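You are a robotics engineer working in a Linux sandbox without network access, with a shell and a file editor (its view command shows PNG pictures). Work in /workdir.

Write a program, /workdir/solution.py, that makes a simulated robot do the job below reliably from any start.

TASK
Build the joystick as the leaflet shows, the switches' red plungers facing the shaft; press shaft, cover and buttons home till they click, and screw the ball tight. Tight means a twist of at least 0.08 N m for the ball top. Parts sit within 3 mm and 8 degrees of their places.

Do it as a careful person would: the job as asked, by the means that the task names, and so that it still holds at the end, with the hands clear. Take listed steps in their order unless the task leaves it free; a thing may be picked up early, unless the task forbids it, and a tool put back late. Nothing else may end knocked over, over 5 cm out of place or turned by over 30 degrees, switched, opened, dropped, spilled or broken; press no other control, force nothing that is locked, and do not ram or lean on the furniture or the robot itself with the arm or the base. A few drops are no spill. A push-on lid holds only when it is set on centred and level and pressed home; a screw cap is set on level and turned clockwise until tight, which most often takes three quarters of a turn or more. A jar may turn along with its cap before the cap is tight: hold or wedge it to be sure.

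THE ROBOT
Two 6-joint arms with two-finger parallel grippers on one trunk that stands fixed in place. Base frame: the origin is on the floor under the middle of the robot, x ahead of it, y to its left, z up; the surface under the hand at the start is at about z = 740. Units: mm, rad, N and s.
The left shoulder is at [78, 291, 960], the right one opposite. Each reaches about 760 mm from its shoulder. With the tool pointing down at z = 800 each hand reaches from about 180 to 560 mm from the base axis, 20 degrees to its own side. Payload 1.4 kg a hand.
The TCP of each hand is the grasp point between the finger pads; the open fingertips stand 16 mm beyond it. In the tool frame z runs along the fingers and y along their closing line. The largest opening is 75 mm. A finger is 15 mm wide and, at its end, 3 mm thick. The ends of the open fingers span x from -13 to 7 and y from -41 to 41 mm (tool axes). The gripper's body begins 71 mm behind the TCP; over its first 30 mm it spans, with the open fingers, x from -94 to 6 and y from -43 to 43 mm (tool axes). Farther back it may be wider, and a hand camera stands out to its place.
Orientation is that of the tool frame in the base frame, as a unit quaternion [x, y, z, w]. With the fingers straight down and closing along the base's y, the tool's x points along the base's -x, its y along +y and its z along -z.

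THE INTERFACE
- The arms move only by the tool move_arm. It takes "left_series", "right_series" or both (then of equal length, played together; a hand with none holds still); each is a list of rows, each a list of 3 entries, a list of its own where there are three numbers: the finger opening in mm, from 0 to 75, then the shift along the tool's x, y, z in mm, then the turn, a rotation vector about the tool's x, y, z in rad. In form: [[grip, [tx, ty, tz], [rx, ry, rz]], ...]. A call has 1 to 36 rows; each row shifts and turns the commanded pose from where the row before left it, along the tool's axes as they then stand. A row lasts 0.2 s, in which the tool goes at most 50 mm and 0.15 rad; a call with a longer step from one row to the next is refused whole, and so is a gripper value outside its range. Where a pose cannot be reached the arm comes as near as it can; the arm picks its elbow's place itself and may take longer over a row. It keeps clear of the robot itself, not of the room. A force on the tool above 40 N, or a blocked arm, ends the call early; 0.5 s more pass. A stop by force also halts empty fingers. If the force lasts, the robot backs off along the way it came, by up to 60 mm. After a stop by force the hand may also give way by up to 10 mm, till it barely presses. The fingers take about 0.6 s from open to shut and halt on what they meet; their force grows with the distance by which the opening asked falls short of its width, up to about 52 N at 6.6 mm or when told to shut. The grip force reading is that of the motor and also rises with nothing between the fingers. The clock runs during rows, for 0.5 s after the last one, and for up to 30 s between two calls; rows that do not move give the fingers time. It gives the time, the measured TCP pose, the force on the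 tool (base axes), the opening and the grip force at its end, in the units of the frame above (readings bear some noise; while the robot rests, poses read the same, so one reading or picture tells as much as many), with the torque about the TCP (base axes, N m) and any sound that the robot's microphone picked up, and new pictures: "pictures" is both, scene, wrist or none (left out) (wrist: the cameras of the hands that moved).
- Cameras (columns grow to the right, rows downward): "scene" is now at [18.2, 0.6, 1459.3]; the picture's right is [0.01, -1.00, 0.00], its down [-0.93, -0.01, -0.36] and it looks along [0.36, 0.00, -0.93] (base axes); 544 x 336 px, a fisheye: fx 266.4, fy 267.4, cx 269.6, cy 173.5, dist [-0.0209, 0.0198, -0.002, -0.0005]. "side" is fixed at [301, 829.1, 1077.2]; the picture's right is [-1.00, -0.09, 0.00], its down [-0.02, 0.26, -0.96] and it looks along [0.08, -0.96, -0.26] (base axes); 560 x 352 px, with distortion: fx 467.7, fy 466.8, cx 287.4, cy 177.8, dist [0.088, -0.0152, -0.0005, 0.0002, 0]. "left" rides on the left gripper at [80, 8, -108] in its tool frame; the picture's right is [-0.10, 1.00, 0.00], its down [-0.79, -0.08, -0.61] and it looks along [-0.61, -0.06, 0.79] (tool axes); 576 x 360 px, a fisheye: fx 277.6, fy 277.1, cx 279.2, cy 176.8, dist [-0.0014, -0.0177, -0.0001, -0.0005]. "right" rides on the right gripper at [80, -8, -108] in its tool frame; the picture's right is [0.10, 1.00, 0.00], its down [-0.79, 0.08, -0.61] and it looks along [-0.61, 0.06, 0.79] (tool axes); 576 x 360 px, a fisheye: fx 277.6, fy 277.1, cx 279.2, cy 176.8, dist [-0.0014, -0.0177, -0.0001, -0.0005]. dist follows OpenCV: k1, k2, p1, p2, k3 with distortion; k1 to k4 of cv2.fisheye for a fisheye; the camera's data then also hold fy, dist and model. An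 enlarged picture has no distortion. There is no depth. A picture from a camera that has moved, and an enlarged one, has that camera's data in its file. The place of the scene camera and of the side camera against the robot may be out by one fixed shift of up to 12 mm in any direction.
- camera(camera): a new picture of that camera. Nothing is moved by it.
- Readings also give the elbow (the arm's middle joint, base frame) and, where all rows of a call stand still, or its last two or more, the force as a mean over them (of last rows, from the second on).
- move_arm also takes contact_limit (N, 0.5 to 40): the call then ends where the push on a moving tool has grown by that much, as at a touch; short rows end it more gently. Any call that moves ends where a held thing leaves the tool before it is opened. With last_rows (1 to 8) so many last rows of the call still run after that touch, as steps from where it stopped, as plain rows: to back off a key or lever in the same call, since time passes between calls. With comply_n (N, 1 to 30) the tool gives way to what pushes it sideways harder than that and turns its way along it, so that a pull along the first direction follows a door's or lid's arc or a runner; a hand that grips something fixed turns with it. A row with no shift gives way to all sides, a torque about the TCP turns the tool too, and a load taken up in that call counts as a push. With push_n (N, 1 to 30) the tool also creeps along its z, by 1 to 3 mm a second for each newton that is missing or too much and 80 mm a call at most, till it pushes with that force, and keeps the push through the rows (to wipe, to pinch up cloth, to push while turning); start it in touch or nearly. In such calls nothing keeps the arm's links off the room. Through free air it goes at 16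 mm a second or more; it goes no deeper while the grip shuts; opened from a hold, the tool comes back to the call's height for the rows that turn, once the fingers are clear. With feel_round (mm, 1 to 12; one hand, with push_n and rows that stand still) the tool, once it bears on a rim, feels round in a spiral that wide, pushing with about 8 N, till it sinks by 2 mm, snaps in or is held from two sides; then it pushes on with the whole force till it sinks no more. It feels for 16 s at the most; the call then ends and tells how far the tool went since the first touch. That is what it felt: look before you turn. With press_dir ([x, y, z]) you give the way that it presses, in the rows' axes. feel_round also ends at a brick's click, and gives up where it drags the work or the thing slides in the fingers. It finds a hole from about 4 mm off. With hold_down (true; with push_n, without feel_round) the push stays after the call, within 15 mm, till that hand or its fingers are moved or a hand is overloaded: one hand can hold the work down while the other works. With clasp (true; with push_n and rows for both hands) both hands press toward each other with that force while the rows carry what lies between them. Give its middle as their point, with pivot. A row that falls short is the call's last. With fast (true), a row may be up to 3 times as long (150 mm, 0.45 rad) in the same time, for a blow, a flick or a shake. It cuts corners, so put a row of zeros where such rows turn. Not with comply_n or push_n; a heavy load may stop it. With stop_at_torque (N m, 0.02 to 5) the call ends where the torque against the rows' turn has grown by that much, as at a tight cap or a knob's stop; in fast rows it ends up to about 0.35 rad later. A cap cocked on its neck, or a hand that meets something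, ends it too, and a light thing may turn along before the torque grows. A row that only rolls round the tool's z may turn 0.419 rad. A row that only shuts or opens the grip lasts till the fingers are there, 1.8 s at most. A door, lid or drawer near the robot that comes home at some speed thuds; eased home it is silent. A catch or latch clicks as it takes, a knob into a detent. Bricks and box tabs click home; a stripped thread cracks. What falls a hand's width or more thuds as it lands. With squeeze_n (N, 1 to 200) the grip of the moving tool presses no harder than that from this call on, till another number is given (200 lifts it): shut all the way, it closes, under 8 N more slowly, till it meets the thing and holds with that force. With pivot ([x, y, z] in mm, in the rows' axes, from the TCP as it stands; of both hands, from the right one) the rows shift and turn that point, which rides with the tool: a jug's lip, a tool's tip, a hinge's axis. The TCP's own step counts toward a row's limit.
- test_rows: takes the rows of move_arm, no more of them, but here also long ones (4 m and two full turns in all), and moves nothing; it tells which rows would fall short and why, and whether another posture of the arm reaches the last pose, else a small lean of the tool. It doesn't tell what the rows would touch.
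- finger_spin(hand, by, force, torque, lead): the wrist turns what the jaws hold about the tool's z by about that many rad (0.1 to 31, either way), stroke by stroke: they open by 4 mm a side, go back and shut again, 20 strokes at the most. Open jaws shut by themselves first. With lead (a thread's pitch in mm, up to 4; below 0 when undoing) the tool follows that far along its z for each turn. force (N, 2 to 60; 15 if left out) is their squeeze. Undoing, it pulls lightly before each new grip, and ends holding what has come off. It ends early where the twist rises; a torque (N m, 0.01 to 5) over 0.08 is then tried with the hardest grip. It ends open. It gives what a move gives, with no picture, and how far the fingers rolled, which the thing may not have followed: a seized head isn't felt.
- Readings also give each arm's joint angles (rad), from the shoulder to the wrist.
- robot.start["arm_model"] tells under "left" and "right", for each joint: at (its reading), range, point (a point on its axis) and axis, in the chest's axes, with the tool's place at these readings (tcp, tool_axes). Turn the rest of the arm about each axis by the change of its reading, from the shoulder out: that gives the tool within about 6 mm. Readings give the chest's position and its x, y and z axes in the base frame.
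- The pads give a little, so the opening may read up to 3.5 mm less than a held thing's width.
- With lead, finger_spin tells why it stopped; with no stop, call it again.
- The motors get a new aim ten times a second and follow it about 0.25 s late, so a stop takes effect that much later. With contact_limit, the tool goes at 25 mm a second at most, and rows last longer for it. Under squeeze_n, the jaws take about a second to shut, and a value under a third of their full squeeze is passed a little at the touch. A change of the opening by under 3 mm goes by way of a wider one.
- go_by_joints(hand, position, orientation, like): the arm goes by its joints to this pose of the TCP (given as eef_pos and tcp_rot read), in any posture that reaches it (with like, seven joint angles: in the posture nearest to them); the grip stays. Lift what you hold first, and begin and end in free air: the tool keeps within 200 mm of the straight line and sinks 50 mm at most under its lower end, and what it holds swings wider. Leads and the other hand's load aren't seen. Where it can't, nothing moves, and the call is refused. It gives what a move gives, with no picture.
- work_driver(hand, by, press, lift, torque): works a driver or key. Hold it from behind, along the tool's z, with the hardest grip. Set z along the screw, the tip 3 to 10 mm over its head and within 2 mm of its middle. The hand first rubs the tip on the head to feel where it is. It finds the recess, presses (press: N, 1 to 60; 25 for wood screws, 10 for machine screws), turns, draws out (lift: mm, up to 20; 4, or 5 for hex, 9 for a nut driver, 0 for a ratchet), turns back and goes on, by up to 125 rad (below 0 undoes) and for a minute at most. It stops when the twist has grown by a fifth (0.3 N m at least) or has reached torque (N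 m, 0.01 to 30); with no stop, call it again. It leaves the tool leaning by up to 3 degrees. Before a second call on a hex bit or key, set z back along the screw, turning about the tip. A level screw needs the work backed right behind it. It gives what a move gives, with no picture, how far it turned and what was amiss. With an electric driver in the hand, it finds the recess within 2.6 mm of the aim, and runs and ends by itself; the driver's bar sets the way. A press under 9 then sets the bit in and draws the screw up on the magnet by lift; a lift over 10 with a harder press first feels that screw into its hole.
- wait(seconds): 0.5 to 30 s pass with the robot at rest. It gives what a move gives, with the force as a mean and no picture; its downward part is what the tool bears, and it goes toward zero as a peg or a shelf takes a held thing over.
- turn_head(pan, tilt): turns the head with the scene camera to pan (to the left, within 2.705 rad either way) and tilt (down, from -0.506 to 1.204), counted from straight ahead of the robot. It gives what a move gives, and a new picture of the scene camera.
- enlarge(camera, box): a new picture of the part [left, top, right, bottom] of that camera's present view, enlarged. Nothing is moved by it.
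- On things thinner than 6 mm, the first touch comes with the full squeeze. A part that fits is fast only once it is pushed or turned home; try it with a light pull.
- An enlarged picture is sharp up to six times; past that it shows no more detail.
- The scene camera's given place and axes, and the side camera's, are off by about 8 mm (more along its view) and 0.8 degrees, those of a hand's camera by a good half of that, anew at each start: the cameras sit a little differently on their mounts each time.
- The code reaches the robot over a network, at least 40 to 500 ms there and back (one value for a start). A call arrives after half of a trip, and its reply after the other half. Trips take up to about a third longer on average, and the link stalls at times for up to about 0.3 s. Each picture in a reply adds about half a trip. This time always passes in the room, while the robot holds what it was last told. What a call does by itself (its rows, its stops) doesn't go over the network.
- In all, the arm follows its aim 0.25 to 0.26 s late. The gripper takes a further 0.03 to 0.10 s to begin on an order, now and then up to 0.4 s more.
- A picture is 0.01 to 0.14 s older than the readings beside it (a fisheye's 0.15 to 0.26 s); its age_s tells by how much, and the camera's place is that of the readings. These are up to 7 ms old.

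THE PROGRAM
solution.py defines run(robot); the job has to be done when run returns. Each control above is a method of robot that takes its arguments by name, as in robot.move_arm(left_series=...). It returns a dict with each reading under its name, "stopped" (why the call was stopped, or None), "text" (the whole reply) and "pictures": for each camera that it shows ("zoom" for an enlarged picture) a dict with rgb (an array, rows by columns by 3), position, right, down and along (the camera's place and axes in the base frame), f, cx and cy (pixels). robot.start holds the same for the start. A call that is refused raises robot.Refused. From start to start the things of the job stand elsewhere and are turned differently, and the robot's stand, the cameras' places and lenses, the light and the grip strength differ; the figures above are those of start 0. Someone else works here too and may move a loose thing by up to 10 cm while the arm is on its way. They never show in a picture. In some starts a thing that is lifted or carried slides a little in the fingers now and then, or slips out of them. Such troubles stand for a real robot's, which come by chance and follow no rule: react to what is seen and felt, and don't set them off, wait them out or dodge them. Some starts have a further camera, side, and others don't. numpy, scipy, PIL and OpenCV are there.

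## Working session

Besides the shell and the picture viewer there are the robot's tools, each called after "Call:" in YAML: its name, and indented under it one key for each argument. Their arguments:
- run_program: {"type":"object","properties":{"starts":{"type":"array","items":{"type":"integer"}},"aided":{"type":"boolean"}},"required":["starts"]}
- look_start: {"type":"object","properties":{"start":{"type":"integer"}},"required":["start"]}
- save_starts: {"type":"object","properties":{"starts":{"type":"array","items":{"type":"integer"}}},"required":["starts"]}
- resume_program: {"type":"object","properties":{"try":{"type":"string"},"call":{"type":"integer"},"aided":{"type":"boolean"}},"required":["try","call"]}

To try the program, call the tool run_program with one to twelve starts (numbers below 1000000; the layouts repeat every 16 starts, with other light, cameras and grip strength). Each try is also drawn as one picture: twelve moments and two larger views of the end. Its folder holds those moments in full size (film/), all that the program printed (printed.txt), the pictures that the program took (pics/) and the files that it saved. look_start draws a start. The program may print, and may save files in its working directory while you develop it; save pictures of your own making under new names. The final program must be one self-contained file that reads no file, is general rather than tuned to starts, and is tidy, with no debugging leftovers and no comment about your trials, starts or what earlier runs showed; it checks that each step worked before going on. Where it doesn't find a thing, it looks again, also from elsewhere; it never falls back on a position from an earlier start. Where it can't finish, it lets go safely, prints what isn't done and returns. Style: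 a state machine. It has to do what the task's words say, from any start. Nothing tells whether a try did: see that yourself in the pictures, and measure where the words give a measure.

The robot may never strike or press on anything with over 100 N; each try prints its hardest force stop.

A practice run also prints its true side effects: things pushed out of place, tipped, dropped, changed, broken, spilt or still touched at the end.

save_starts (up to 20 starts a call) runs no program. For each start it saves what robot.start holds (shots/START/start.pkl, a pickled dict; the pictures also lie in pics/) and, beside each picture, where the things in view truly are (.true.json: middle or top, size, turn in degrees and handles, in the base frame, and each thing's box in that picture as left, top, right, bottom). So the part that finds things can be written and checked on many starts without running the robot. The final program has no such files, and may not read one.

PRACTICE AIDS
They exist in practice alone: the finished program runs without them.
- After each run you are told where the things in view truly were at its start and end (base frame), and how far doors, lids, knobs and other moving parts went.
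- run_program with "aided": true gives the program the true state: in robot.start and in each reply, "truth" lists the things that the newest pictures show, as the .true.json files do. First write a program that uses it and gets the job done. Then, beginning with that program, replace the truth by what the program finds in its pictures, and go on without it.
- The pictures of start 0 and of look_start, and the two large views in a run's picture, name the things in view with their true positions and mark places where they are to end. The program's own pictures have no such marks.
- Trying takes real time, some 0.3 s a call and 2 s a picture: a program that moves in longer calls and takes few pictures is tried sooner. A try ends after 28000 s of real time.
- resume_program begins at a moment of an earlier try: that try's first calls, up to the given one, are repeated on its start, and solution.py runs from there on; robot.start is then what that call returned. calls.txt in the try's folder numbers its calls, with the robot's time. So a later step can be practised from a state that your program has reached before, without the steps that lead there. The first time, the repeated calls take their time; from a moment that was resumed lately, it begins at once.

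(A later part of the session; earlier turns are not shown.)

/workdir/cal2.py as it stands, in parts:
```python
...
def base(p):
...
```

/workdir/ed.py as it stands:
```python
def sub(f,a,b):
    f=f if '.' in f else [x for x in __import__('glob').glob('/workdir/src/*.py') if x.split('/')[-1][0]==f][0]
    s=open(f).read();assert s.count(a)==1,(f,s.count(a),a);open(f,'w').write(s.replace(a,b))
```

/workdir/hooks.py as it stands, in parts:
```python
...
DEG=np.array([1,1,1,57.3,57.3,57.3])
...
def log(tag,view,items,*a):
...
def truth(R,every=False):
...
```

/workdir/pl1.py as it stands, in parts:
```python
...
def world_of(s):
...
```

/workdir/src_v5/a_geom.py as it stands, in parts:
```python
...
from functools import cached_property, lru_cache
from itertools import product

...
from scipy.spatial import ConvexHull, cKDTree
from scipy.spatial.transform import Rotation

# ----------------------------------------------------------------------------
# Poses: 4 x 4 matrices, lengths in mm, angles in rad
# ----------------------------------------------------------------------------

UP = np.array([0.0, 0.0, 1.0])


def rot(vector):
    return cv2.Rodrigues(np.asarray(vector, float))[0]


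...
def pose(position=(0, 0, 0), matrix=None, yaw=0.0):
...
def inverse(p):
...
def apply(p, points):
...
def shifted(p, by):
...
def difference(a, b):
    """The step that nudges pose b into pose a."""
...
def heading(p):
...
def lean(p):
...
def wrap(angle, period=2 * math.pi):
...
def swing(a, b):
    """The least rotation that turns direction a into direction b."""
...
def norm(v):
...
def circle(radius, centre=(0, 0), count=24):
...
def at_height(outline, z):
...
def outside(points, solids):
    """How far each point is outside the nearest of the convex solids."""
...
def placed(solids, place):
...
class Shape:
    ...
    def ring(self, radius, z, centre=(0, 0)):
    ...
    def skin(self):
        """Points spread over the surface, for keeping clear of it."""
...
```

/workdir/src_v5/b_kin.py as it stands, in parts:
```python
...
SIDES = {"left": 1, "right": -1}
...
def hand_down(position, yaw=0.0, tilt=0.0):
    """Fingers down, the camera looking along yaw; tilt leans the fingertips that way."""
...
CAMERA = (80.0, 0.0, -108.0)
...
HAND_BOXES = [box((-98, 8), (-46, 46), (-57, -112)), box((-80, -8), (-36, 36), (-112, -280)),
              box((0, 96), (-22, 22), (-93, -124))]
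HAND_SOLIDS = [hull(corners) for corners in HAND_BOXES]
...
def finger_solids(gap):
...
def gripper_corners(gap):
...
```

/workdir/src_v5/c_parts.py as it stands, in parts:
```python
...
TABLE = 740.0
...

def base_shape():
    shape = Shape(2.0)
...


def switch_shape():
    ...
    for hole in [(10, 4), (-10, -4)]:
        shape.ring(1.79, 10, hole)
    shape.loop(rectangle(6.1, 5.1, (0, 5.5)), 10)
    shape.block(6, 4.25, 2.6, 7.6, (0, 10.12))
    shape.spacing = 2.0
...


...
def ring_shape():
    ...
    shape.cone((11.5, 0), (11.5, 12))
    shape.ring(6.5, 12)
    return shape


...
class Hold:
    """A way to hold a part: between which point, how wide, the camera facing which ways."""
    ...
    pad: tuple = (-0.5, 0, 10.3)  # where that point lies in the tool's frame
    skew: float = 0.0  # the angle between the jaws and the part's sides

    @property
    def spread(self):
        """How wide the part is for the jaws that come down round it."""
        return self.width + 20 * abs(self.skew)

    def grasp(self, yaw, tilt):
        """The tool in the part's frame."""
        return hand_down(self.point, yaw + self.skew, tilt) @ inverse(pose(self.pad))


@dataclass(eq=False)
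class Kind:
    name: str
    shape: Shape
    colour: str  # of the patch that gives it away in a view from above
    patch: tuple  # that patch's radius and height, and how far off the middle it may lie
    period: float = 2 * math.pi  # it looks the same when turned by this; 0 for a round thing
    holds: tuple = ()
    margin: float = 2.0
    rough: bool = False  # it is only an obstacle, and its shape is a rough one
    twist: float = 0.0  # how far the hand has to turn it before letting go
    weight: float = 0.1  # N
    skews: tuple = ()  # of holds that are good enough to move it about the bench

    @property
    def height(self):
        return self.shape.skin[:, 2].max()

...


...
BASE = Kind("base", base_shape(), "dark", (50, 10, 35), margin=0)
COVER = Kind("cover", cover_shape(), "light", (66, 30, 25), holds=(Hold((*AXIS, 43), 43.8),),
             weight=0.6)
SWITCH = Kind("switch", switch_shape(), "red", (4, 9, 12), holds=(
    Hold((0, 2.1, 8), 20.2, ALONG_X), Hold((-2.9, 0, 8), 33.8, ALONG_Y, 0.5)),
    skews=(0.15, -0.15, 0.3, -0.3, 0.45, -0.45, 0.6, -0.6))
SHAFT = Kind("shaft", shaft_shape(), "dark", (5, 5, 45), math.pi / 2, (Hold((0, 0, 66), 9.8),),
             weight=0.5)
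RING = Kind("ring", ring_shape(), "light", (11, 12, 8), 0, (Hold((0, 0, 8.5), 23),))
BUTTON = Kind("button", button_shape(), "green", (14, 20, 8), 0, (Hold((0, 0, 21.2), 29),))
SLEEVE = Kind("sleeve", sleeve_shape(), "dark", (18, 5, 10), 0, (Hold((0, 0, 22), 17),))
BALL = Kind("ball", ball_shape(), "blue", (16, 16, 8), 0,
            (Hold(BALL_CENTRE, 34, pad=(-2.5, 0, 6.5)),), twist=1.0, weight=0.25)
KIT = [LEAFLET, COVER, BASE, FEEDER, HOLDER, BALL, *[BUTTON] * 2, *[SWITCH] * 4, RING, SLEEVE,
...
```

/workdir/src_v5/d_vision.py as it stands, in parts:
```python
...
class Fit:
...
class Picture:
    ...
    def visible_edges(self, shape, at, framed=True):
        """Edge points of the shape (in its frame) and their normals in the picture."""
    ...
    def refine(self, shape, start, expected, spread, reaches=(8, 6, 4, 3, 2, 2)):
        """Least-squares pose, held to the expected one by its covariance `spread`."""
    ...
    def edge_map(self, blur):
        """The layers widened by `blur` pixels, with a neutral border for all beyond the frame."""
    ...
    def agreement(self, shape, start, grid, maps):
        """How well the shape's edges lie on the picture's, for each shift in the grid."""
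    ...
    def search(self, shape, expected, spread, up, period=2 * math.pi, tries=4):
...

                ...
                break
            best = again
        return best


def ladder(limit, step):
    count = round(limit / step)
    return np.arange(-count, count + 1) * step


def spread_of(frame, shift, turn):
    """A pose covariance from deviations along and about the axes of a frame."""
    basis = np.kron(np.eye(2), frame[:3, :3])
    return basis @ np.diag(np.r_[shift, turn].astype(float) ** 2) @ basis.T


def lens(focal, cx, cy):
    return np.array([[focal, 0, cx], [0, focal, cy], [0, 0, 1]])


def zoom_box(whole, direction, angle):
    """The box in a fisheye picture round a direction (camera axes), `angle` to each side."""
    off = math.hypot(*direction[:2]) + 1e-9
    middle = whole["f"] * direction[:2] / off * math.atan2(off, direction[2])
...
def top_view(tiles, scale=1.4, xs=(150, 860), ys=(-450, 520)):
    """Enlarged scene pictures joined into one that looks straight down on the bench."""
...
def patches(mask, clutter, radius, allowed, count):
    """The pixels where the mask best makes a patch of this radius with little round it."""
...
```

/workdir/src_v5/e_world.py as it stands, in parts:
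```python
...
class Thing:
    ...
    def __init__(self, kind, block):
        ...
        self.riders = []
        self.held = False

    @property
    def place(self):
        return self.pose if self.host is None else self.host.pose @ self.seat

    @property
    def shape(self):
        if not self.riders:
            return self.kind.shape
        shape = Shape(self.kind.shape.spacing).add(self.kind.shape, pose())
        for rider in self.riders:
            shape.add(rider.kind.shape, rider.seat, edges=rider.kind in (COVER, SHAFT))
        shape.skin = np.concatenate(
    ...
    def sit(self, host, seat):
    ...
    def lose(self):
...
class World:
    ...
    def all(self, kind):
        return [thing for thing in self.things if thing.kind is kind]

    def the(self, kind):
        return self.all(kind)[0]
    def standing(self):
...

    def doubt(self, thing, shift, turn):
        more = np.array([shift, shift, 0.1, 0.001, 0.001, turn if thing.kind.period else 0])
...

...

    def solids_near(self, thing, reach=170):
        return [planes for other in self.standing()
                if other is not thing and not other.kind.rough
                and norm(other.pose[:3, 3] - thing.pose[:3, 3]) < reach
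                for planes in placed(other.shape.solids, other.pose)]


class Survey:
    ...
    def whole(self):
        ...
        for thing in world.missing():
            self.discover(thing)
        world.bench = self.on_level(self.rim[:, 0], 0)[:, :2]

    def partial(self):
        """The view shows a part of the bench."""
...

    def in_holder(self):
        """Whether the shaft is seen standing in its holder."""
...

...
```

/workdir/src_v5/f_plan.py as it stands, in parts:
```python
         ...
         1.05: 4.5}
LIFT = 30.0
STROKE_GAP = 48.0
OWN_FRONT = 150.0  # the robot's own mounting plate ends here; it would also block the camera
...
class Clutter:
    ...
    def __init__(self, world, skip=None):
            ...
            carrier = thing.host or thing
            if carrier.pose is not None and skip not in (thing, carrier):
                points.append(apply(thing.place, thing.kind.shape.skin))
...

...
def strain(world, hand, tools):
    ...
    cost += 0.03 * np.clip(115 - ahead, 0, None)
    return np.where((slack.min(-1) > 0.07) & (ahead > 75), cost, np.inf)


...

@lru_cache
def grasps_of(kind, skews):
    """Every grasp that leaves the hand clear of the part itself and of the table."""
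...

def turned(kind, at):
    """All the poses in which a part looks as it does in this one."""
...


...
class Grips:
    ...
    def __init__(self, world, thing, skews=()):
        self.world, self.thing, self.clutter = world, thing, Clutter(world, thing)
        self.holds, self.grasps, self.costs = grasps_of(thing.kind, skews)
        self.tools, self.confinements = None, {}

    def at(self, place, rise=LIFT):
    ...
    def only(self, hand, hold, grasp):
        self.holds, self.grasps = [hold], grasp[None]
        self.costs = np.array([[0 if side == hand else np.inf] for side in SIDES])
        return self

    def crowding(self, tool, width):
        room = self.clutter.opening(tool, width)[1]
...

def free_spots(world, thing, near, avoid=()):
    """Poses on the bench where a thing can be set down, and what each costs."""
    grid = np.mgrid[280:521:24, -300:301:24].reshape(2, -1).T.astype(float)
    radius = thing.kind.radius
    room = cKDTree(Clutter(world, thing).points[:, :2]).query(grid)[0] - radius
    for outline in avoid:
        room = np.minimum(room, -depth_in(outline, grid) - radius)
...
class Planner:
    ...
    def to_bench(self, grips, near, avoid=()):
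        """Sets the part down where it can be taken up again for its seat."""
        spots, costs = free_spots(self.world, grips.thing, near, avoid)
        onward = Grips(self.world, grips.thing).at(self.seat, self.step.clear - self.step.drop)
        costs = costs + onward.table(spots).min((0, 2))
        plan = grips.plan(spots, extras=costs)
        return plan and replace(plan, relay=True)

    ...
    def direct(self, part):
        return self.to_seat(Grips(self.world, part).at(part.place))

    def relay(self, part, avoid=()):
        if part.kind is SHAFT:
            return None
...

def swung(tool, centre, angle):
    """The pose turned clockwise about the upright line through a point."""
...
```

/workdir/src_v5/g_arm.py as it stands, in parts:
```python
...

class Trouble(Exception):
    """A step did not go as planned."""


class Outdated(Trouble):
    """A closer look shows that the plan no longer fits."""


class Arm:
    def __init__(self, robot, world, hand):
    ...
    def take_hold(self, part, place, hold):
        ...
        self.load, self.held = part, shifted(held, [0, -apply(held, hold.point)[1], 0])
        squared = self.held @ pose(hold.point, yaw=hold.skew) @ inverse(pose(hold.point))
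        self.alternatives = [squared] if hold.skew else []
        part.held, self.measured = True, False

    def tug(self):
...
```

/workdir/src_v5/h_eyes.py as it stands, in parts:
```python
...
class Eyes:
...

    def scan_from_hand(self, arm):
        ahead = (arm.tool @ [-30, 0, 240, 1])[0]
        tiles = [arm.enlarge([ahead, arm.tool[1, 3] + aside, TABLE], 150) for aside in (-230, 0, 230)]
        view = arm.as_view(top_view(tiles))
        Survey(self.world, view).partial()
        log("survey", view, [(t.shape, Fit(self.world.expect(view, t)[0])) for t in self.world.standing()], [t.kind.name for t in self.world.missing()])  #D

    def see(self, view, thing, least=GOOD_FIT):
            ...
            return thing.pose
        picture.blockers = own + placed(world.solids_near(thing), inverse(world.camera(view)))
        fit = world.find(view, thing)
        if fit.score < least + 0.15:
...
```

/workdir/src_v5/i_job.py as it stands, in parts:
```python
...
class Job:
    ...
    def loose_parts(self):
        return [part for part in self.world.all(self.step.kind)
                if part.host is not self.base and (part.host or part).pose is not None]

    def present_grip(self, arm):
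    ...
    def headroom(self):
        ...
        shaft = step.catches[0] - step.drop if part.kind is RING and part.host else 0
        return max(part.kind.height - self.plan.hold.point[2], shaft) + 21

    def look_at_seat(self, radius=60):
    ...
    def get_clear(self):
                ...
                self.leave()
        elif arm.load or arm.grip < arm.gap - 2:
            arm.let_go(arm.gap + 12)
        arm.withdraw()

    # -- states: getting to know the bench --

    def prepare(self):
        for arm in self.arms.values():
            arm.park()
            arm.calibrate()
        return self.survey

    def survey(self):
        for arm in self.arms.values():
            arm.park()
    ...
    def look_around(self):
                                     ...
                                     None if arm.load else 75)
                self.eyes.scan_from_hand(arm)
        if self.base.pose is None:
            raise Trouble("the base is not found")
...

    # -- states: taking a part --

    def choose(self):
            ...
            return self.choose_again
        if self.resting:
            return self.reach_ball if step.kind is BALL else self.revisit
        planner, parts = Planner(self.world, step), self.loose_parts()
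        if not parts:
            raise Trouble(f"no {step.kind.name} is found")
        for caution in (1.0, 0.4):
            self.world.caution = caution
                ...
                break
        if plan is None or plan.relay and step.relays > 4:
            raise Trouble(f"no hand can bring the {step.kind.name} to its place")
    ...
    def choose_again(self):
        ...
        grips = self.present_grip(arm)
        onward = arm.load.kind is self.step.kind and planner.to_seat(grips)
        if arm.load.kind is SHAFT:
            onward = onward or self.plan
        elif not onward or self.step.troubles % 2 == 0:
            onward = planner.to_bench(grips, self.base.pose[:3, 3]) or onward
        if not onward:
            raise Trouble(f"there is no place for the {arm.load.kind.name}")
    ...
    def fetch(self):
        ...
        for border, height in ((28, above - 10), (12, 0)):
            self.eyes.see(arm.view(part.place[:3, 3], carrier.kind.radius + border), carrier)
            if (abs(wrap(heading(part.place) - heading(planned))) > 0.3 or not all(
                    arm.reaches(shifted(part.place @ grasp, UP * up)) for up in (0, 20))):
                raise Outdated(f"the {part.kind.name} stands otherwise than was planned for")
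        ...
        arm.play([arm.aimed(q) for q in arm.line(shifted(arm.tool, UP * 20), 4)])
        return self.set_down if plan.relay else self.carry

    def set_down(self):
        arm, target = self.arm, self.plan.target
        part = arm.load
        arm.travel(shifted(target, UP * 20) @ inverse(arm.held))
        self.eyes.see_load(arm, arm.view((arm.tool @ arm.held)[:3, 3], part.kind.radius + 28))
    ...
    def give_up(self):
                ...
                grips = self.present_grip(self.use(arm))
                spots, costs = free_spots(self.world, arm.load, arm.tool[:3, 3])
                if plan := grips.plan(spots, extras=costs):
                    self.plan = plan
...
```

View /workdir/pics/m.png

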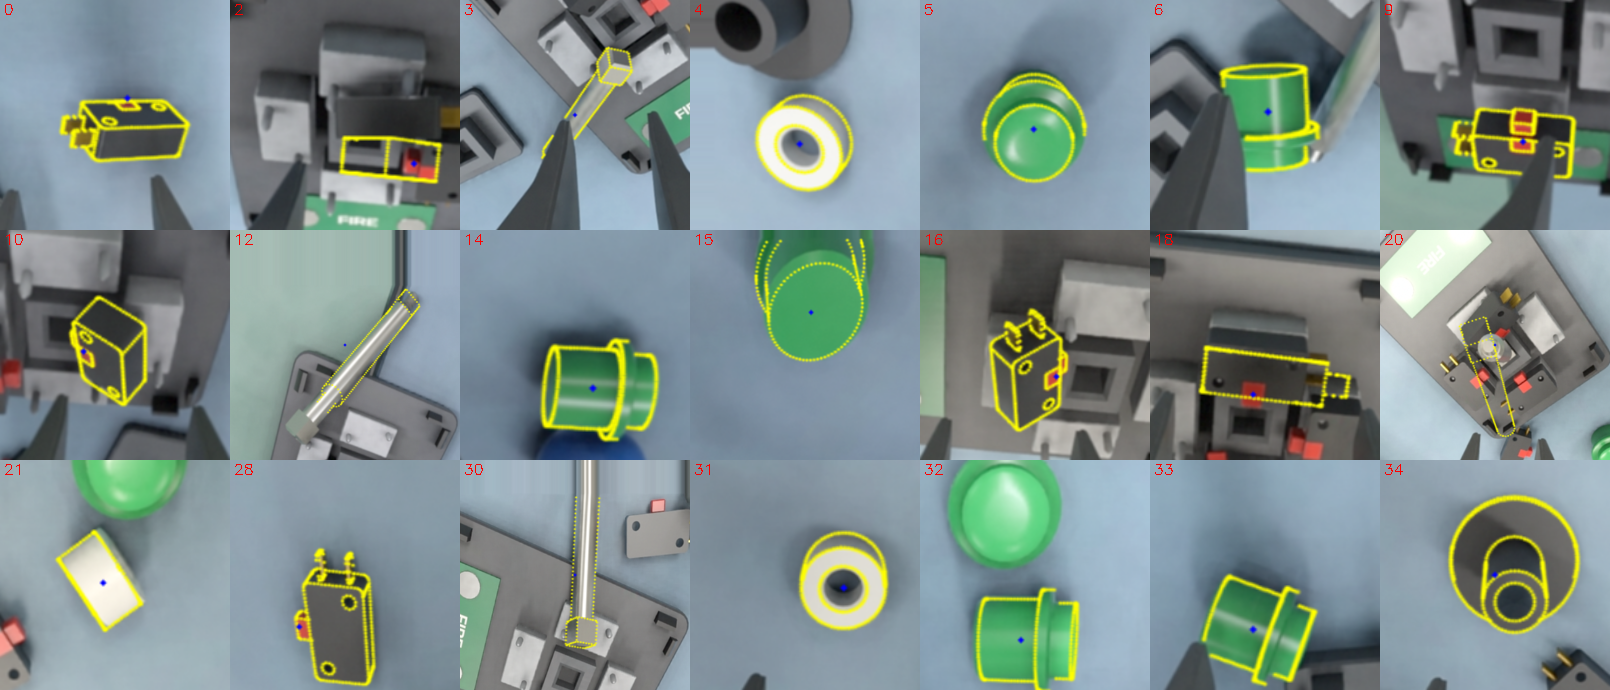

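```bash
cd /workdir; cat > p1.py <<'E'
from ed import sub
# ---- parts
sub('c','''        shape.ring(1.79, 10, hole)
''','''        shape.ring(1.79, 10, hole)
        shape.ring(1.79, 0, hole)
''')
sub('c','''    shape.ring(6.5, 12)
''','''    shape.ring(6.5, 12)
    shape.ring(6.5, 0)
''')
sub('c','''    skew: float = 0.0  # the angle between the jaws and the part's sides
''','''    skew: float = 0.0  # the angle between the jaws and the part's sides
    righting: bool = False  # it is a hold on a part that does not stand upright
''')
sub('c','''    skews: tuple = ()  # of holds that are good enough to move it about the bench
''','''    skews: tuple = ()  # of holds that are good enough to move it about the bench
    mark: tuple = ()  # the middle of the patch, if only a small piece of the part has the colour
    topple: float = math.pi  # after a fall, it is looked for at leans up to this
''')
sub('c','''    @property
    def radius(self):
        return np.linalg.norm(self.shape.skin[:, :2], axis=1).max()
''','''    @property
    def radius(self):
        return np.linalg.norm(self.shape.skin[:, :2], axis=1).max()

    @property
    def spot(self):
        return np.array(self.mark or (0, 0, self.height / 2))

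    @property
    def reach(self):
        return np.ptp(self.shape.skin, axis=0).max() / 2

    def attitudes(self, step):
        """Rotations that cover all the ways in which it can lie, to within so many mm."""
        z = np.arange(1, math.cos(self.topple) - 1e-6, -(step / self.reach) ** 2 / (2 * math.pi))
        a, out = np.arange(len(z)) * math.pi * (3 - math.sqrt(5)), np.sqrt(np.abs(1 - z * z))
        return [swing(UP, axis) @ rot(UP * turn)
                for axis in np.c_[out * np.cos(a), out * np.sin(a), z]
                for turn in np.arange(0, self.period + 1e-6, min(0.4, step / self.radius))]
''')
sub('c','''             weight=0.6)''','''             weight=0.6, topple=0.9)''')
sub('c','''    skews=(0.15, -0.15, 0.3, -0.3, 0.45, -0.45, 0.6, -0.6))''','''    skews=(0.15, -0.15, 0.3, -0.3, 0.45, -0.45, 0.6, -0.6), mark=(0, 7.5, 7.5))''')
sub('c','''"dark", (5, 5, 45)''','''"dark", (5, 5, 65)''')
sub('c','''(Hold((0, 0, 8.5), 23),))''','''(Hold((0, 0, 8.5), 23),), topple=1.6)''')
sub('c','''twist=1.0, weight=0.25)''','''twist=1.0, weight=0.25, topple=0.0)''')
# ---- vision
sub('d','''            best = again
        return best
''','''            best = again
        return best

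    def girth(self, points):
        return cv2.arcLength(cv2.convexHull(np.float32(self.pixels(points))), True)

    def weight(self, shape, fit):
        """The merit of a fit, which grows with the size of the outline that it explains."""
        seen = apply(fit.pose, self.visible_edges(shape, fit.pose)[0])
        return (fit.merit - 0.3) * (self.girth(seen) / self.focal) ** 0.5 if len(seen) else -1

    def likeliest(self, shape, starts, shift, stride, count):
        """Those of many poses that agree best with the picture once slid by up to `shift`."""
        maps = self.edge_map(2 * round(stride * self.focal / starts[0][2, 3] / 2) + 1)
        grid = np.array([[x, y, 0] for x in ladder(shift, stride) for y in ladder(shift, stride)])
        plain, found = maps.mean(), []
        for start in starts:
            merit = self.agreement(shape, start, grid, maps) - plain
            found.append((merit.max() * self.girth(apply(start, shape.skin)) ** 0.5,
                          shifted(start, grid[merit.argmax()])))
        return [start for _, start in sorted(found, key=lambda item: -item[0])[:count]]
''')
# ---- world
sub('e','''        self.held = False

    @property
    def place(self):''','''        self.held = False
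        self.leads = []  # where to look for it; it has some only if it may have toppled

    @property
    def known(self):
        return (self.host or self).pose is not None

    @property
    def toppled(self):
        return lean(self.place) > 0.15

    @property
    def place(self):''')
sub('e','''        return [thing for thing in self.things
                if thing.pose is None and thing.host is None and not thing.held]
''','''        """The things that are out of sight and presumably upright."""
        return [thing for thing in self.things if thing.pose is None
                and not (thing.host or thing.held or thing.leads)]

    def fallen(self):
        return next((thing for thing in self.things if thing.leads and not thing.known), None)
''')
sub('e','''    def doubt(self, thing, shift, turn):''','''    def put_anyhow(self, thing, at):
        """Believe the thing to lie roughly like this, on whatever bears it."""
        self.put(thing, at, 0, 0)
        tip = 0.2 if thing.kind.topple else 0.002
        self.covariance[thing.block, thing.block] = spread_of(
            at, [15] * 3, [tip, tip, 0.2 if thing.kind.period else 0.01])

    def doubt(self, thing, shift, turn):''')
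sub('e','''    def solids_near(self, thing, reach=170):
        return [planes for other in self.standing()
                if other is not thing and not other.kind.rough
                and norm(other.pose[:3, 3] - thing.pose[:3, 3]) < reach
''','''    def solids_near(self, point, skip, reach=170):
        return [planes for other in self.standing()
                if other is not skip and not other.kind.rough
                and norm(other.pose[:3, 3] - point) < reach
''')
sub('e','''            self.discover(thing)
        world.bench''','''            self.discover(thing)
        if thing := world.fallen():
            thing.leads[1:] = [guess[:3, 3] for guess in self.guesses(thing.kind)[:4]]
        world.bench''')
sub('e','''    def in_holder(self):''','''    def patches_near(self, point, kind):
        """Patches of a kind's colour that are not its known parts', also on top of other things."""
        def disc(centre, size):
            pixel = self.picture.pixels(apply(inverse(self.world.camera(self.view)), centre))
            return cv2.circle(np.zeros_like(self.free), np.int32(pixel), round(size * scale), 1, -1)

        radius, height, _ = kind.patch
        scale = self.picture.focal / (self.picture.read[2, 3] - TABLE - height)
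        mask = self.masks[kind.colour].copy()
        for other in self.world.all(kind):
            if other.known:
                mask[disc(apply(other.place, kind.spot), 1.7 * radius) > 0] = False
        pixels = patches(mask, np.zeros_like(mask), radius * scale, disc(point, 130), 4)
        return [self.on_level(pixel, height)[0] for pixel in pixels]

    def in_holder(self):''')
# ---- eyes
sub('h','''    def scan_from_hand(self, arm):
        ahead = (arm.tool @ [-30, 0, 240, 1])[0]
        tiles = [arm.enlarge([ahead, arm.tool[1, 3] + aside, TABLE], 150) for aside in (-230, 0, 230)]
        view = arm.as_view(top_view(tiles))
        Survey(self.world, view).partial()
        log("survey", view, [(t.shape, Fit(self.world.expect(view, t)[0])) for t in self.world.standing()], [t.kind.name for t in self.world.missing()])  #D
''','''    def scan_from_hand(self, arm, point):
        tiles = [arm.enlarge(point + arm.tool[:3, 1] * aside, 150) for aside in (-230, 0, 230)]
        view = arm.as_view(top_view(tiles))
        log("survey", view, [(t.shape, Fit(self.world.expect(view, t)[0])) for t in self.world.standing()], [t.kind.name for t in self.world.missing()])  #D
        return Survey(self.world, view)

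    def hunt(self, arm, part, lead):
        """Look round a point for a part that may lie any way round, and on anything."""
        part.lose()
        spots = self.scan_from_hand(arm, lead).patches_near(lead, part.kind)
        best = (0.0, None, None)
        for spot in [lead] * (part.kind is SHAFT) + spots:
            best = max(best, self.examine(arm, part, spot), key=lambda found: found[0])
            if best[2] and best[2].score > 0.75:
                break
        _, view, fit = best
        if fit and fit.score > 0.5:
            self.world.put_anyhow(part, self.world.camera(view) @ fit.pose)
            self.world.learn(view, part, part.shape, fit)

    def examine(self, arm, part, spot):
        """The best fit of the part on the line of sight to a spot: its weight, view and fit."""
        kind, shape = part.kind, part.shape
        step, shift = max(4.5, kind.reach / 7), 5 if kind.mark else kind.patch[2]
        view = arm.view(spot, 1.5 * kind.reach + shift + 10)
        picture, camera = view.picture, self.world.camera(view)
        solids, back = self.world.solids_near(spot, part), inverse(camera)
        ray = spot + np.outer(np.linspace(0.25, 0, 25), camera[:3, 3] - spot)
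        if solids:
            spot = ray[np.r_[outside(ray[:-1], solids) < 8, True].argmax()]
        starts = [back @ pose(spot, matrix) @ pose(-kind.spot) for matrix in kind.attitudes(step)]
        starts = picture.likeliest(shape, starts, shift, step / 2.8, 150)
        picture.blockers += placed(solids, back)
        spread = np.diag(np.r_[4, 4, 12, [0.2 if kind.topple else 0.002] * 3] ** 2)
        fits = [picture.refine(shape, at, at, spread, (14, 10, 8, 6, 4, 3, 2, 2)) for at in starts]
        others = [other.place for other in self.world.all(kind) if other.known]
        fits = [fit for fit in fits
                if all(norm((camera @ fit.pose - other)[:3, 3]) > 7 for other in others)]
        fit = max(fits, key=lambda fit: picture.weight(shape, fit), default=Fit(starts[0]))
        log("hunt", view, [(shape, fit)], kind.name, fit.score, fit.count, (camera @ fit.pose)[:3, 3], round(lean(camera @ fit.pose) * 57.3), spot)  #D
        return picture.weight(shape, fit), view, fit
''')
sub('h','''        picture.blockers = own + placed(world.solids_near(thing), inverse(world.camera(view)))
''','''        solids = world.solids_near(thing.pose[:3, 3], thing)
        picture.blockers = own + placed(solids, inverse(world.camera(view)))
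''')
# ---- plan
sub('f','''LIFT = 30.0
''','''WIDE_TILTS = np.linspace(-0.6, 0.82, 8)  # all that the hand can lean just above the table
LIFT = 30.0
''')
sub('f','''            if carrier.pose is not None and skip not in (thing, carrier):''','''            if thing.known and skip not in (thing, carrier):''')
sub('f','''    return np.where((slack.min(-1) > 0.07) & (ahead > 75), cost, np.inf)
''','''    lowest = (tools[..., 2, :3] @ np.concatenate(HAND_BOXES).T).min(-1) + tools[..., 2, 3]
    return np.where((slack.min(-1) > 0.07) & (ahead > 75) & (lowest > TABLE - 1), cost, np.inf)
''')
a=open('src/f_plan.py').read()
i=a.index('@lru_cache\ndef grasps_of');j=a.index('def turned(')
a=a[:i]+'''def workable(kind, place, choices, most_lift):
    """The grasps that leave the hand clear of the part itself and, raised a bit, of the table."""
    found = []
    for hold, grasp, cost in choices:
        lift = max(0, TABLE + 1.5 - apply(place @ grasp, gripper_corners(hold.width))[:, 2].min())
        grasp = shifted(grasp, place[2, :3] * lift)
        solids = HAND_SOLIDS + finger_solids(round(hold.spread + 6))
        if lift < most_lift and outside(apply(inverse(grasp), kind.shape.skin), solids).min() > 0:
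            found.append((hold, grasp, cost + hold.cost + 4 * abs(hold.skew)))
    if not found:
        raise Trouble(f"the fingers cannot get round the {kind.name}")
    holds, grasps, costs = zip(*found)
    return holds, np.array(grasps), np.array(costs)


@lru_cache
def upright_grasps(kind, skews):
    choices = []
    for hold, skew in product(kind.holds, (0.0, *skews)):
        hold = replace(hold, skew=skew)
        for yaw, (tilt, cost) in product(hold.yaws, TILTS.items()):
            grasp = hold.grasp(yaw, tilt)
            choices.append((hold, grasp, cost + (kind is COVER and blindness(grasp))))
    return workable(kind, pose(UP * TABLE), choices, 2.5)


def righting_grasps(kind, place):
    """Grasps with level jaws on a toppled part; those that can right it farthest cost least."""
    choices = []
    for hold, skew in product(kind.holds, (0.0, *kind.skews)):
        hold = replace(hold, point=hold.point - UP * 2.5, skew=skew, righting=True)
        for (x, y, z), tilt in product(hold.sides @ place[:3, :3].T, WIDE_TILTS):
            if abs(z) < (0.75 if kind.period > 2 else 0.3):
                tool = hand_down(apply(place, hold.point), math.atan2(-x, y) + skew, tilt)
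                grasp = inverse(place) @ tool @ inverse(pose(hold.pad))
                end = righted(kind, hold, inverse(hold.squared(inverse(grasp))))
                choices.append((hold, grasp, 4 * abs(z) + 0.5 * abs(tilt) + 5 * lean(end)
                                + 0.15 * apply(end, hold.point)[2]))
    return workable(kind, place, choices, 6)


def righted(kind, hold, grasp, flat=False):
    """The pose over a spot that is nearest to upright (or to flat) for a part held like this."""
    tilt = math.atan2(-grasp[2, 0], -grasp[2, 2])
    tilt -= flat * math.copysign(math.pi / 2, tilt)
    tool = hand_down([0, 0, 0], 0, np.clip(tilt, WIDE_TILTS[0], WIDE_TILTS[-1]))
    lowest = min(apply(tool @ inverse(grasp), kind.shape.skin)[:, 2].min(),
                 apply(tool, gripper_corners(hold.width))[:, 2].min() - 1.5)
    return shifted(tool @ inverse(grasp), UP * -lowest)


'''+a[j:]
open('src/f_plan.py','w').write(a)
sub('c','''    def grasp(self, yaw, tilt):''','''    @property
    def sides(self):
        """The directions in which the jaws can close on the part."""
        return at_height(np.c_[-np.sin(self.yaws), np.cos(self.yaws)], 0)

    def squared(self, held):
        """The part's pose in the tool's frame once the jaws lie flat on it."""
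        side = max(self.sides @ held[:3, :3].T, key=lambda side: side[1])
        point = apply(held, self.point)
        return pose(point, swing(side, [0, 1, 0])) @ pose(-point) @ held

    def grasp(self, yaw, tilt):''')
sub('f','''        self.holds, self.grasps, self.costs = grasps_of(thing.kind, skews)
        self.tools, self.confinements = None, {}
''','''        self.holds, self.grasps, self.costs = upright_grasps(thing.kind, skews)
        self.tools, self.confinements = None, {}
        self.attitude = pose()  # in which the thing is set down on the bench

    def righting(self):
        self.holds, self.grasps, self.costs = righting_grasps(self.thing.kind, self.thing.place)
        return self.at(self.thing.place)
''')
sub('f','''        self.costs = np.array([[0 if side == hand else np.inf] for side in SIDES])
''','''        self.costs = np.array([[0 if side == hand else np.inf] for side in SIDES])
        if hold.righting:
            self.attitude = righted(self.thing.kind, hold, grasp, self.thing.kind is SHAFT)
''')
sub('f','''def free_spots(world, thing, near, avoid=()):
    """Poses on the bench where a thing can be set down, and what each costs."""
    grid = np.mgrid[280:521:24, -300:301:24].reshape(2, -1).T.astype(float)
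    radius = thing.kind.radius
    room = cKDTree(Clutter(world, thing).points[:, :2]).query(grid)[0] - radius
''','''def free_spots(world, grips, near, avoid=()):
    """Poses on the bench where a thing can be set down, and what each costs."""
    grid = np.mgrid[280:521:24, -300:301:24].reshape(2, -1).T.astype(float)
    radius = np.linalg.norm(apply(grips.attitude, grips.thing.kind.shape.skin)[:, :2], axis=1).max()
    room = cKDTree(grips.clutter.points[:, :2]).query(grid)[0] - radius
''')
sub('f','''        spots, costs = free_spots(self.world, grips.thing, near, avoid)''','''        spots, costs = free_spots(self.world, grips, near, avoid)''')
sub('f','''        plan = grips.plan(spots, extras=costs)
        return plan and''','''        plan = grips.plan(spots @ grips.attitude, extras=costs)
        return plan and''')
sub('f','''        return self.to_seat(Grips(self.world, part).at(part.place))

    def relay(self, part, avoid=()):
        if part.kind is SHAFT:''','''        return None if part.toppled else self.to_seat(Grips(self.world, part).at(part.place))

    def relay(self, part, avoid=()):
        if part.toppled or part.kind is SHAFT and part.leads:
            plan = Grips(self.world, part).righting().plan([part.place])
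            return plan and replace(plan, relay=True)
        if part.kind is SHAFT:''')
sub('f','''def swung(tool, centre, angle):''','''def vantages(world, point, distance):
    """Hands and their poses that show a point from different sides, the easiest first."""
    clutter, choices, eyes = Clutter(world), [], []
    for hand, yaw, tilt in product(SIDES, np.arange(12) * math.pi / 6, (-0.2, 0.0, 0.38)):
        tool = hand_down(point, yaw, tilt) @ pose(UP * -distance)
        choices.append((strain(world, hand, tool) + TILTS[tilt], hand, tool))
    for cost, hand, tool in sorted(choices, key=lambda choice: choice[0]):
        eye = apply(tool, CAMERA)
        if (cost < np.inf and all(norm(eye - other) > 90 for other in eyes)
                and clutter.room(tool, 75) > 12 and world.arms[hand].confinement(tool) < 1):
            eyes.append(eye)
            yield hand, tool


def swung(tool, centre, angle):''')
# ---- arm
sub('g','''        squared = self.held @ pose(hold.point, yaw=hold.skew) @ inverse(pose(hold.point))
        self.alternatives = [squared] if hold.skew else []
        part.held, self.measured = True, False
''','''        if hold.righting:
            self.held = hold.squared(self.held)
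        self.alternatives = [hold.squared(self.held)] if hold.skew else []
        part.held, part.leads, self.measured = True, [], False
''')
sub('g','''class Trouble(Exception):
    """A step did not go as planned."""


class Outdated(Trouble):
    """A closer look shows that the plan no longer fits."""


''','')
sub('a','''from scipy.spatial.transform import Rotation

''','''from scipy.spatial.transform import Rotation


class Trouble(Exception):
    """A step did not go as planned."""


class Outdated(Trouble):
    """A closer look shows that the plan no longer fits."""


''')
sub('a','from itertools import product','from itertools import islice, product')
# ---- job
sub('i','''        return [part for part in self.world.all(self.step.kind)
                if part.host is not self.base and (part.host or part).pose is not None]
''','''        """The parts that the step can use; one that has fallen comes first."""
        parts = [part for part in self.world.all(self.step.kind)
                 if part.known and part.host is not self.base]
        return [part for part in parts if part.leads] or parts
''')
sub('i','''        return max(part.kind.height - self.plan.hold.point[2], shaft) + 21
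''','''        hold = self.plan.hold
        return max(part.kind.height - hold.point[2], shaft, 30 * hold.righting) + 21
''')
sub('i','''        elif arm.load or arm.grip < arm.gap - 2:
            arm.let_go(arm.gap + 12)
        arm.withdraw()
''','''        elif arm.load or arm.grip < arm.gap - 2:
            if arm.load and not arm.load.host:
                self.note_fall()
            arm.let_go(arm.gap + 12)
        arm.withdraw()

    def note_fall(self):
        """A small part may now lie anyhow; the cover is on the shaft, or else easy to find."""
        part = self.arm.load
        if part.kind is not COVER:
            part.leads = [below(apply(self.arm.tool @ self.arm.held, part.kind.spot))]
        elif not self.plan.relay and norm(self.miss()[:2]) < 8:
            part.sit(self.base, self.seat)
''')
sub('i','''                self.eyes.scan_from_hand(arm)
''','''                self.eyes.scan_from_hand(arm, below(apply(arm.tool, [-30, 0, 240]))).partial()
''')
sub('c','''def base_shape():''','''def below(point):
    return np.array([point[0], point[1], TABLE])


def base_shape():''')
sub('i','''    # -- states: taking a part --
''','''    def seek(self):
        """Look for a fallen part from several sides, till a second look bears out a first."""
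        part = self.world.fallen()
        for count, lead in enumerate(part.leads):
            sides = vantages(self.world, lead + UP * 15, 105 + part.kind.reach)
            for look, (hand, tool) in enumerate(islice(sides, 5)):
                arm = self.use(self.arms[hand])
                arm.travel(tool, 75)
                with suppress(Trouble):
                    if part.known:
                        middle = apply(part.pose, UP * part.kind.height / 2)
                        self.eyes.see(arm.view(middle, part.kind.reach + 25), part, 0.6)
                        return self.place_fallen(part)
                self.eyes.hunt(arm, part, lead)
                if not part.known and look >= (0 if count else 2):
                    break
            part.lose()
        raise Trouble(f"the {part.kind.name} is not found")

    def place_fallen(self, part):
        """The part is either in its seat already or lies loose."""
        step, found = self.step, inverse(self.base.pose) @ part.pose
        part.leads = [below(part.pose[:3, 3])]
        seat = min(turned(step.kind, step.seat), key=lambda seat: norm(difference(found, seat)[3:]))
        miss = difference(found, seat)
        log("fallen", None, [], part.kind.name, part.pose[:3, 3], round(lean(part.pose) * 57.3), miss * DEG)  #D
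        truth(self.robot, True)  #D
        if (part.kind is step.kind and norm(miss[:2]) < 4 and abs(miss[2]) < step.drop + 5
                and norm(miss[3:]) < 0.2):
            self.seat, part.leads = seat, []
            part.sit(self.base, shifted(seat, UP * max(0, miss[2] - step.drop)))
        return self.choose

    # -- states: taking a part --
''')
sub('i','''        if self.resting:
            return self.reach_ball if step.kind is BALL else self.revisit
        planner, parts = Planner(self.world, step), self.loose_parts()
        if not parts:
            raise Trouble(f"no {step.kind.name} is found")
''','''        if self.world.fallen():
            return self.seek
        if self.resting:
            return self.reach_ball if step.kind is BALL else self.revisit
        planner, parts = Planner(self.world, step), self.loose_parts()
        if not parts:
            for part in self.world.missing():
                if part.kind is step.kind and step.troubles:
                    part.leads = [below(self.base.pose[:3, 3])]
            raise Trouble(f"no {step.kind.name} is found")
''')
sub('i','step.relays > 4','step.relays > 7')
sub('i','''        onward = arm.load.kind is self.step.kind and planner.to_seat(grips)
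        if arm.load.kind is SHAFT:
            onward = onward or self.plan
        elif not onward or self.step.troubles % 2 == 0:
            onward = planner.to_bench(grips, self.base.pose[:3, 3]) or onward
''','''        onward = arm.load.kind is self.step.kind and planner.to_seat(grips)
        if arm.load.kind is SHAFT and (onward or not self.plan.hold.righting):
            onward = onward or self.plan
        elif not onward or self.step.troubles % 2 == 0 or self.plan.hold.righting:
            onward = planner.to_bench(grips, self.base.pose[:3, 3]) or onward
''')
sub('i','''            self.eyes.see(arm.view(part.place[:3, 3], carrier.kind.radius + border), carrier)
            if (abs(wrap(heading(part.place) - heading(planned))) > 0.3 or not all(
''','''            if plan.hold.righting:
                view = arm.view(apply(part.place, part.kind.spot), part.kind.reach + border + 8)
            else:
                view = arm.view(part.place[:3, 3], carrier.kind.radius + border)
            self.eyes.see(view, carrier)
            if (norm(difference(part.place, planned)[3:]) > 0.3 or not all(
''')
sub('i','''        return self.set_down if plan.relay else self.carry

    def set_down(self):
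        arm, target = self.arm, self.plan.target
        part = arm.load
''','''        if plan.hold.righting:
            arm.withdraw()
            return self.choose_again
        return self.set_down if plan.relay else self.carry

    def tip_up(self):
        """Put a toppled part down as near to upright as the hand can turn it, and let it settle."""
        arm, part = self.arm, self.arm.load
        tool = self.plan.target @ inverse(arm.held)
        arm.travel(shifted(tool, UP * 70))
        arm.ease(tool, 4, learn=False)
        arm.push(tool, 1.0)
        log("tip", None, [], round(lean(arm.tool @ arm.held) * 57.3), difference(arm.tool, tool) * DEG)  #D
        part.leads = [below(apply(self.plan.target, part.kind.spot))]
        self.step.relays += 1
        self.let_go()
        arm.withdraw()
        return self.choose

    def set_down(self):
        if self.plan.hold.righting:
            return self.tip_up()
        arm, target = self.arm, self.plan.target
        part = arm.load
''')
sub('i','''                spots, costs = free_spots(self.world, arm.load, arm.tool[:3, 3])
                if plan := grips.plan(spots, extras=costs):''','''                spots, costs = free_spots(self.world, grips, arm.tool[:3, 3])
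                if plan := grips.plan(spots @ grips.attitude, extras=costs):''')
E
python3 p1.py && ./build.sh hooks.py go0.py && echo ok; cat pl1.py | head -30; grep -n "fell\|slip\|left the\|leaves" runs/040_start117/printed.txt runs/040_start122/printed.txt | head
```

```text
ok
import sv1
from dev import *
exec(open('hooks.py').read().split('def checkpoint')[0].split('class Counted')[0])
NAMES={'joystick base':BASE,'micro switch':SWITCH,'actuator ring':RING,'dust sleeve':SLEEVE,'joystick cover':COVER,'fire button':BUTTON,'ball top':BALL,'parts holder':HOLDER,'leaflet':LEAFLET,'label feeder':FEEDER}
def world_of(s):
    f=f'/tmp/w{s}.pkl'
    if not os.path.exists(f):
        d=sv1.load(s);w=World();w.the(SHAFT).sit(w.the(HOLDER),SHAFT_IN_HOLDER);pc=top_view(d['tiles']);Survey(w,View('scene',pc,pc.read)).whole()
        e=np.mean([min([truth_pose(x) for x in d['truth'] if NAMES.get(x['name']) is t.kind],key=lambda T:norm(T[:3,3]-t.pose[:3,3]))[:2,3]-t.pose[:2,3] for t in w.standing() if t.kind.holds],0)
        pickle.dump(([None if t.pose is None else shifted(t.pose,[*e,0]) for t in w.things],w.bench+e.astype(np.float32),d['truth']),open(f,'wb'))
    P,b,tr=pickle.load(open(f,'rb'));w=World();w.the(SHAFT).sit(w.the(HOLDER),SHAFT_IN_HOLDER);w.bench=b
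    for t,p in zip(w.things,P):
        if p is None: continue
        c=[truth_pose(x) for x in tr if NAMES.get(x['name']) is t.kind]
        t.pose=min(c,key=lambda T:norm(T[:3,3]-p[:3,3])) if c and t.kind is not LEAFLET else p
    return w
def tilt(p): return round(math.asin(np.clip(-p.grasp[2,0],-1,1)),2)
if __name__=='__main__':
  for s in map(int,sys.argv[1:]):
    w=world_of(s%16+16);base=w.the(BASE);t0=time.time();o=f'{s:2d}'
    if s>=100:
        rg=np.random.default_rng(s)
        for t in w.standing():
            if t.kind.rough: continue
            for _ in range(30):
                old=t.pose;t.pose=nudged(old,np.r_[rg.uniform(-1,1,2)*(15 if t is base else 40),0,0,0,rg.uniform(-1,1)*(0.3 if t is base else 3)])
                P=apply(t.pose,t.shape.skin)
                if cKDTree(Clutter(w,t).points[:,:2]).query(P[:,:2])[0].min()>18 and 200<t.pose[0,3]<max(old[0,3]+1,600): break
                t.pose=old
    class Stub:
runs/040_start117/printed.txt:24:   ! 55 move_arm stopped in row 10 (right hand): the held thing left the tool; the commanded pose is now the measured one
runs/040_start117/printed.txt:25:Trouble in align: stopped in row 10 (right hand): the held thing left the tool; the commanded pose is now the measured one
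runs/040_start122/printed.txt:232:   ! 241 move_arm stopped in row 10 (left hand): the held thing left the tool; the commanded pose is now the measured one
runs/040_start122/printed.txt:233:Trouble in peer: stopped in row 10 (left hand): the held thing left the tool; the commanded pose is now the measured one
```

```bash
cd /workdir; sed -n 30,60p pl1.py; cat > p2.py <<'E'
from ed import sub
sub('f','''        if part.toppled or part.kind is SHAFT and part.leads:''','''        if part.toppled:''')
sub('i','''            part.lose()
        raise Trouble(f"the {part.kind.name} is not found")''','''            part.lose()
        part.leads = []
        raise Trouble(f"the {part.kind.name} is not found")''')
sub('i','''            return self.give_up
        return self.choose if''','''            return self.give_up
        if state == self.fetch and self.step.troubles % 3 == 0 and not self.arm.load:
            self.plan.part.lose()  # it may have been knocked over
            self.plan.part.leads = [below(self.arm.tool[:3, 3])]
            return self.recover
        return self.choose if''')
E
python3 p2.py
```

```text
    class Stub:
        def __init__(s,h): s.hand=h
        def confinement(s,tool): Stub.n+=near_body(tool);return 0.0
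    Stub.n=0;w.arms={h:Stub(h) for h in SIDES}
    job=Job.__new__(Job);job.world=w;job.base=base;job.steps=leaflet_steps();job.arms={};log=lambda *a:None
    while step:=job.step:
        try: job.choose()
        except Trouble as e:
            o+=f' {step.name[:2]}:NONE';job.loose_parts()[0].sit(base,step.seat);step.done=True;continue
        pl=job.plan
        if pl.relay: o+=f' [{pl.part.kind.name[:2]} {pl.hand[0]}{tilt(pl) or ""} s{pl.hold.skew}]';pl.part.pose=pl.target;step.relays+=1
        else: o+=f' {step.name[:2]}:{pl.hand[0]}{tilt(pl) or ""}({pl.cost:.1f})';pl.part.sit(base,step.seat);step.done=True
    k=best_stroke(w,apply(base.pose,[*AXIS,116]));o+=f' turn {k.hand[0]} {-math.asin(k.first[2,0]):.2f} {k.angle:.1f}'
    print(o,f'{time.time()-t0:.0f}s',Stub.n,flush=True)
```

```bash
cd /workdir; cat > pl5.py <<'E'
import pl1
from pl1 import *
def lying(kind,mode,rg):
    R={'side':rot([1.41 if kind is BUTTON else 1.89 if kind is SLEEVE else math.pi/2,0,0]),'down':rot([math.pi,0,0]),'foot':rot([1.92,0,0]),'tilt':rot(UP*rg.uniform(0,6.3))@rot([0.7,0,0])}[mode]
    return rot(UP*rg.uniform(0,6.3))@R@(rot(UP*rg.uniform(0,6.3)) if kind.period<2 else rot(UP*rg.uniform(0,6.3)) if mode=='tilt' else np.eye(3))
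def rest(kind,R,xy,z=TABLE):
    at=pose([0,0,0],R)@pose(-kind.spot);return shifted(at,[*xy,z-apply(at,kind.shape.skin)[:,2].min()])
def settle(kind,at):
    l=lean(at);ax=np.cross(UP,at[:3,2]);ax/=norm(ax)+1e-9
    goal=math.pi/2 if kind is SHAFT else 0 if l<{SWITCH:0.9,RING:1.0}.get(kind,0.6) else (1.41 if kind is BUTTON else 1.89 if kind is SLEEVE else math.pi/2) if l<2.3 else math.pi
    return rest(kind,rot(ax*(goal-l))@at[:3,:3],apply(at,kind.spot)[:2])
class Stub:
    def __init__(s,h): s.hand=h;s.load=None;s.parked=True
    def confinement(s,tool): return 0.0
    def park(s): pass
for s in map(int,sys.argv[1:]):
  rg=np.random.default_rng(s);o=f'{s}'
  for kind,mode in [(SWITCH,'down'),(SWITCH,'side'),(SWITCH,'tilt'),(BUTTON,'down'),(BUTTON,'side'),(RING,'side'),(SHAFT,'side'),(SHAFT,'foot'),(SLEEVE,'side')]:
    w=world_of(s%16+16);base=w.the(BASE);w.arms={h:Stub(h) for h in SIDES};t0=time.time()
    job=Job.__new__(Job);job.world=w;job.base=base;job.steps=leaflet_steps();job.arms=w.arms
    k=max(i for i,st in enumerate(job.steps) if st.kind is kind)
    for st in job.steps[:k]: job.loose_parts()[0].sit(base,st.seat);st.done=True
    part=job.loose_parts()[0];part.lose();tree=cKDTree(Clutter(w).points[:,:2])
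    for _ in range(200):
        if mode=='tilt': at=rest(kind,lying(kind,mode,rg),(base.pose@job.step.seat)[:2,3]+rg.normal(0,4,2),TABLE+21);break
        at=rest(kind,lying(kind,mode,rg),base.pose[:2,3]+rg.uniform(-150,150,2))
        if tree.query(apply(at,kind.shape.skin)[:,:2])[0].min()>4 and 260<at[0,3]<560 and abs(at[1,3])<330: break
    part.pose=at;part.leads=[at[:3,3]];o+=f' | {kind.name[:3]} {mode}:'
    for n in range(8):
        try:
            job.choose();pl=job.plan
            if not pl.relay: o+=' seat';break
            if not pl.hold.righting: o+=' r' if pl.part is part else ' clear';pl.part.pose=pl.target;job.step.relays+=1;continue
            arm=w.arms[pl.hand];arm.load=part;arm.held=pl.hold.squared(inverse(pl.grasp));part.lose();part.held=True;part.leads=[]
            st=job.choose_again();arm.load=None;part.held=False
            if not job.plan.relay: o+=f' seat{tilt(job.plan)}({job.plan.cost:.0f})';break
            o+=f' {round(lean(job.plan.target)*57.3)}';part.pose=settle(kind,job.plan.target);part.leads=[1];job.step.relays+=1
        except Trouble as e: o+=' NONE '+str(e)[:12];break
  print(o,flush=True)
E
export OMP_NUM_THREADS=1 OPENBLAS_NUM_THREADS=1; time (python3 pl5.py 0 1 2 3 4 5 & python3 pl5.py 6 7 8 9 10 12; wait)
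```

```text
6 | swi down: 110 9 r seat | swi side: 67 9 seat | swi tilt: 0 seat | but down: 99 0 seat | but side: 34 seat | rin side: NONE no hand can  | sha side: 90 90 90 90 90 90 90 90 | sha foot: 90 90 90 90 90 90 90 90 | sle side: 27 seat
0 | swi down: 99 9 seat | swi side: 55 9 seat | swi tilt: 1 seat | but down: 99 23 seat | but side: NONE no hand can  | rin side: 44 seat | sha side: clear 90 90 90 90 90 90 90 | sha foot: 90 90 90 90 90 90 90 90 | sle side: 62 62 62 62 62 62 62 62
7 | swi down: 110 32 seat | swi side: 9 seat | swi tilt: 0 seat | but down: 99 0 seat | but side: 46 0 seat | rin side: 9 seat | sha side: clear seat-0.75(1) | sha foot: 90 90 90 90 90 90 90 90 | sle side: 27 seat
1 | swi down: 122 20 seat | swi side: 44 seat | swi tilt: 0 seat | but down: 99 23 seat | but side: 23 seat | rin side: 44 seat | sha side: 90 90 90 90 90 90 90 90 | sha foot: 90 90 90 90 90 90 90 90 | sle side: 39 27 seat
8 | swi down: 99 9 seat | swi side: 9 seat | swi tilt: 0 seat | but down: 99 11 seat | but side: 46 0 seat | rin side: 32 seat | sha side: seat-0.75(1) | sha foot: 90 90 90 90 90 90 90 90 | sle side: NONE no hand can 
2 | swi down: 99 9 seat | swi side: 9 seat | swi tilt: 0 seat | but down: 99 0 seat | but side: 0 seat | rin side: 9 seat | sha side: 90 90 90 90 90 90 90 90 | sha foot: 90 90 90 90 90 90 90 90 | sle side: 27 seat
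9 | swi down: 122 9 seat | swi side: 9 seat | swi tilt: 0 seat | but down: 99 0 seat | but side: 34 seat | rin side: 32 seat | sha side: 90 90 90 90 90 90 90 90 | sha foot: clear 90 90 90 90 90 90 90 | sle side: 38 39 39 39 39 39 39 39
3 | swi down: 110 20 seat | swi side: 20 r seat | swi tilt: 0 seat | but down: 99 0 seat | but side: 0 seat | rin side: 67 44 seat | sha side: 90 90 90 90 90 90 90 90 | sha foot: 90 90 90 90 90 90 90 90 | sle side: 73 62 62 62 62 62 62 62
10 | swi down: 99 20 seat | swi side: 9 seat | swi tilt: 2 seat | but down: 99 34 seat | but side: 34 seat | rin side: 44 seat | sha side: 90 90 90 90 90 90 90 90 | sha foot: 90 90 90 90 90 90 90 90 | sle side: 39 27 seat
12 | swi down: 99 9 seat | swi side: 44 seat | swi tilt: 0 seat | but down: 99 0 seat | but side: 0 seat | rin side: 9 seat | sha side: 90 90 90 90 90 90 90 90 | sha foot: 90 90 90 90 90 90 90 90 | sle side: 27 seat
4 | swi down: 99 20 seat | swi side: 55 20 seat | swi tilt: 0 seat | but down: 99 34 seat | but side: 0 seat | rin side: 9 seat | sha side: 90 90 90 90 90 90 90 90 | sha foot: 90 90 90 90 90 90 90 90 | sle side: 62 62 62 62 62 62 62 62
Still running in the background as job /tmp/bash_jobs.1000/78cab42afd57 (pid 6679).
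```

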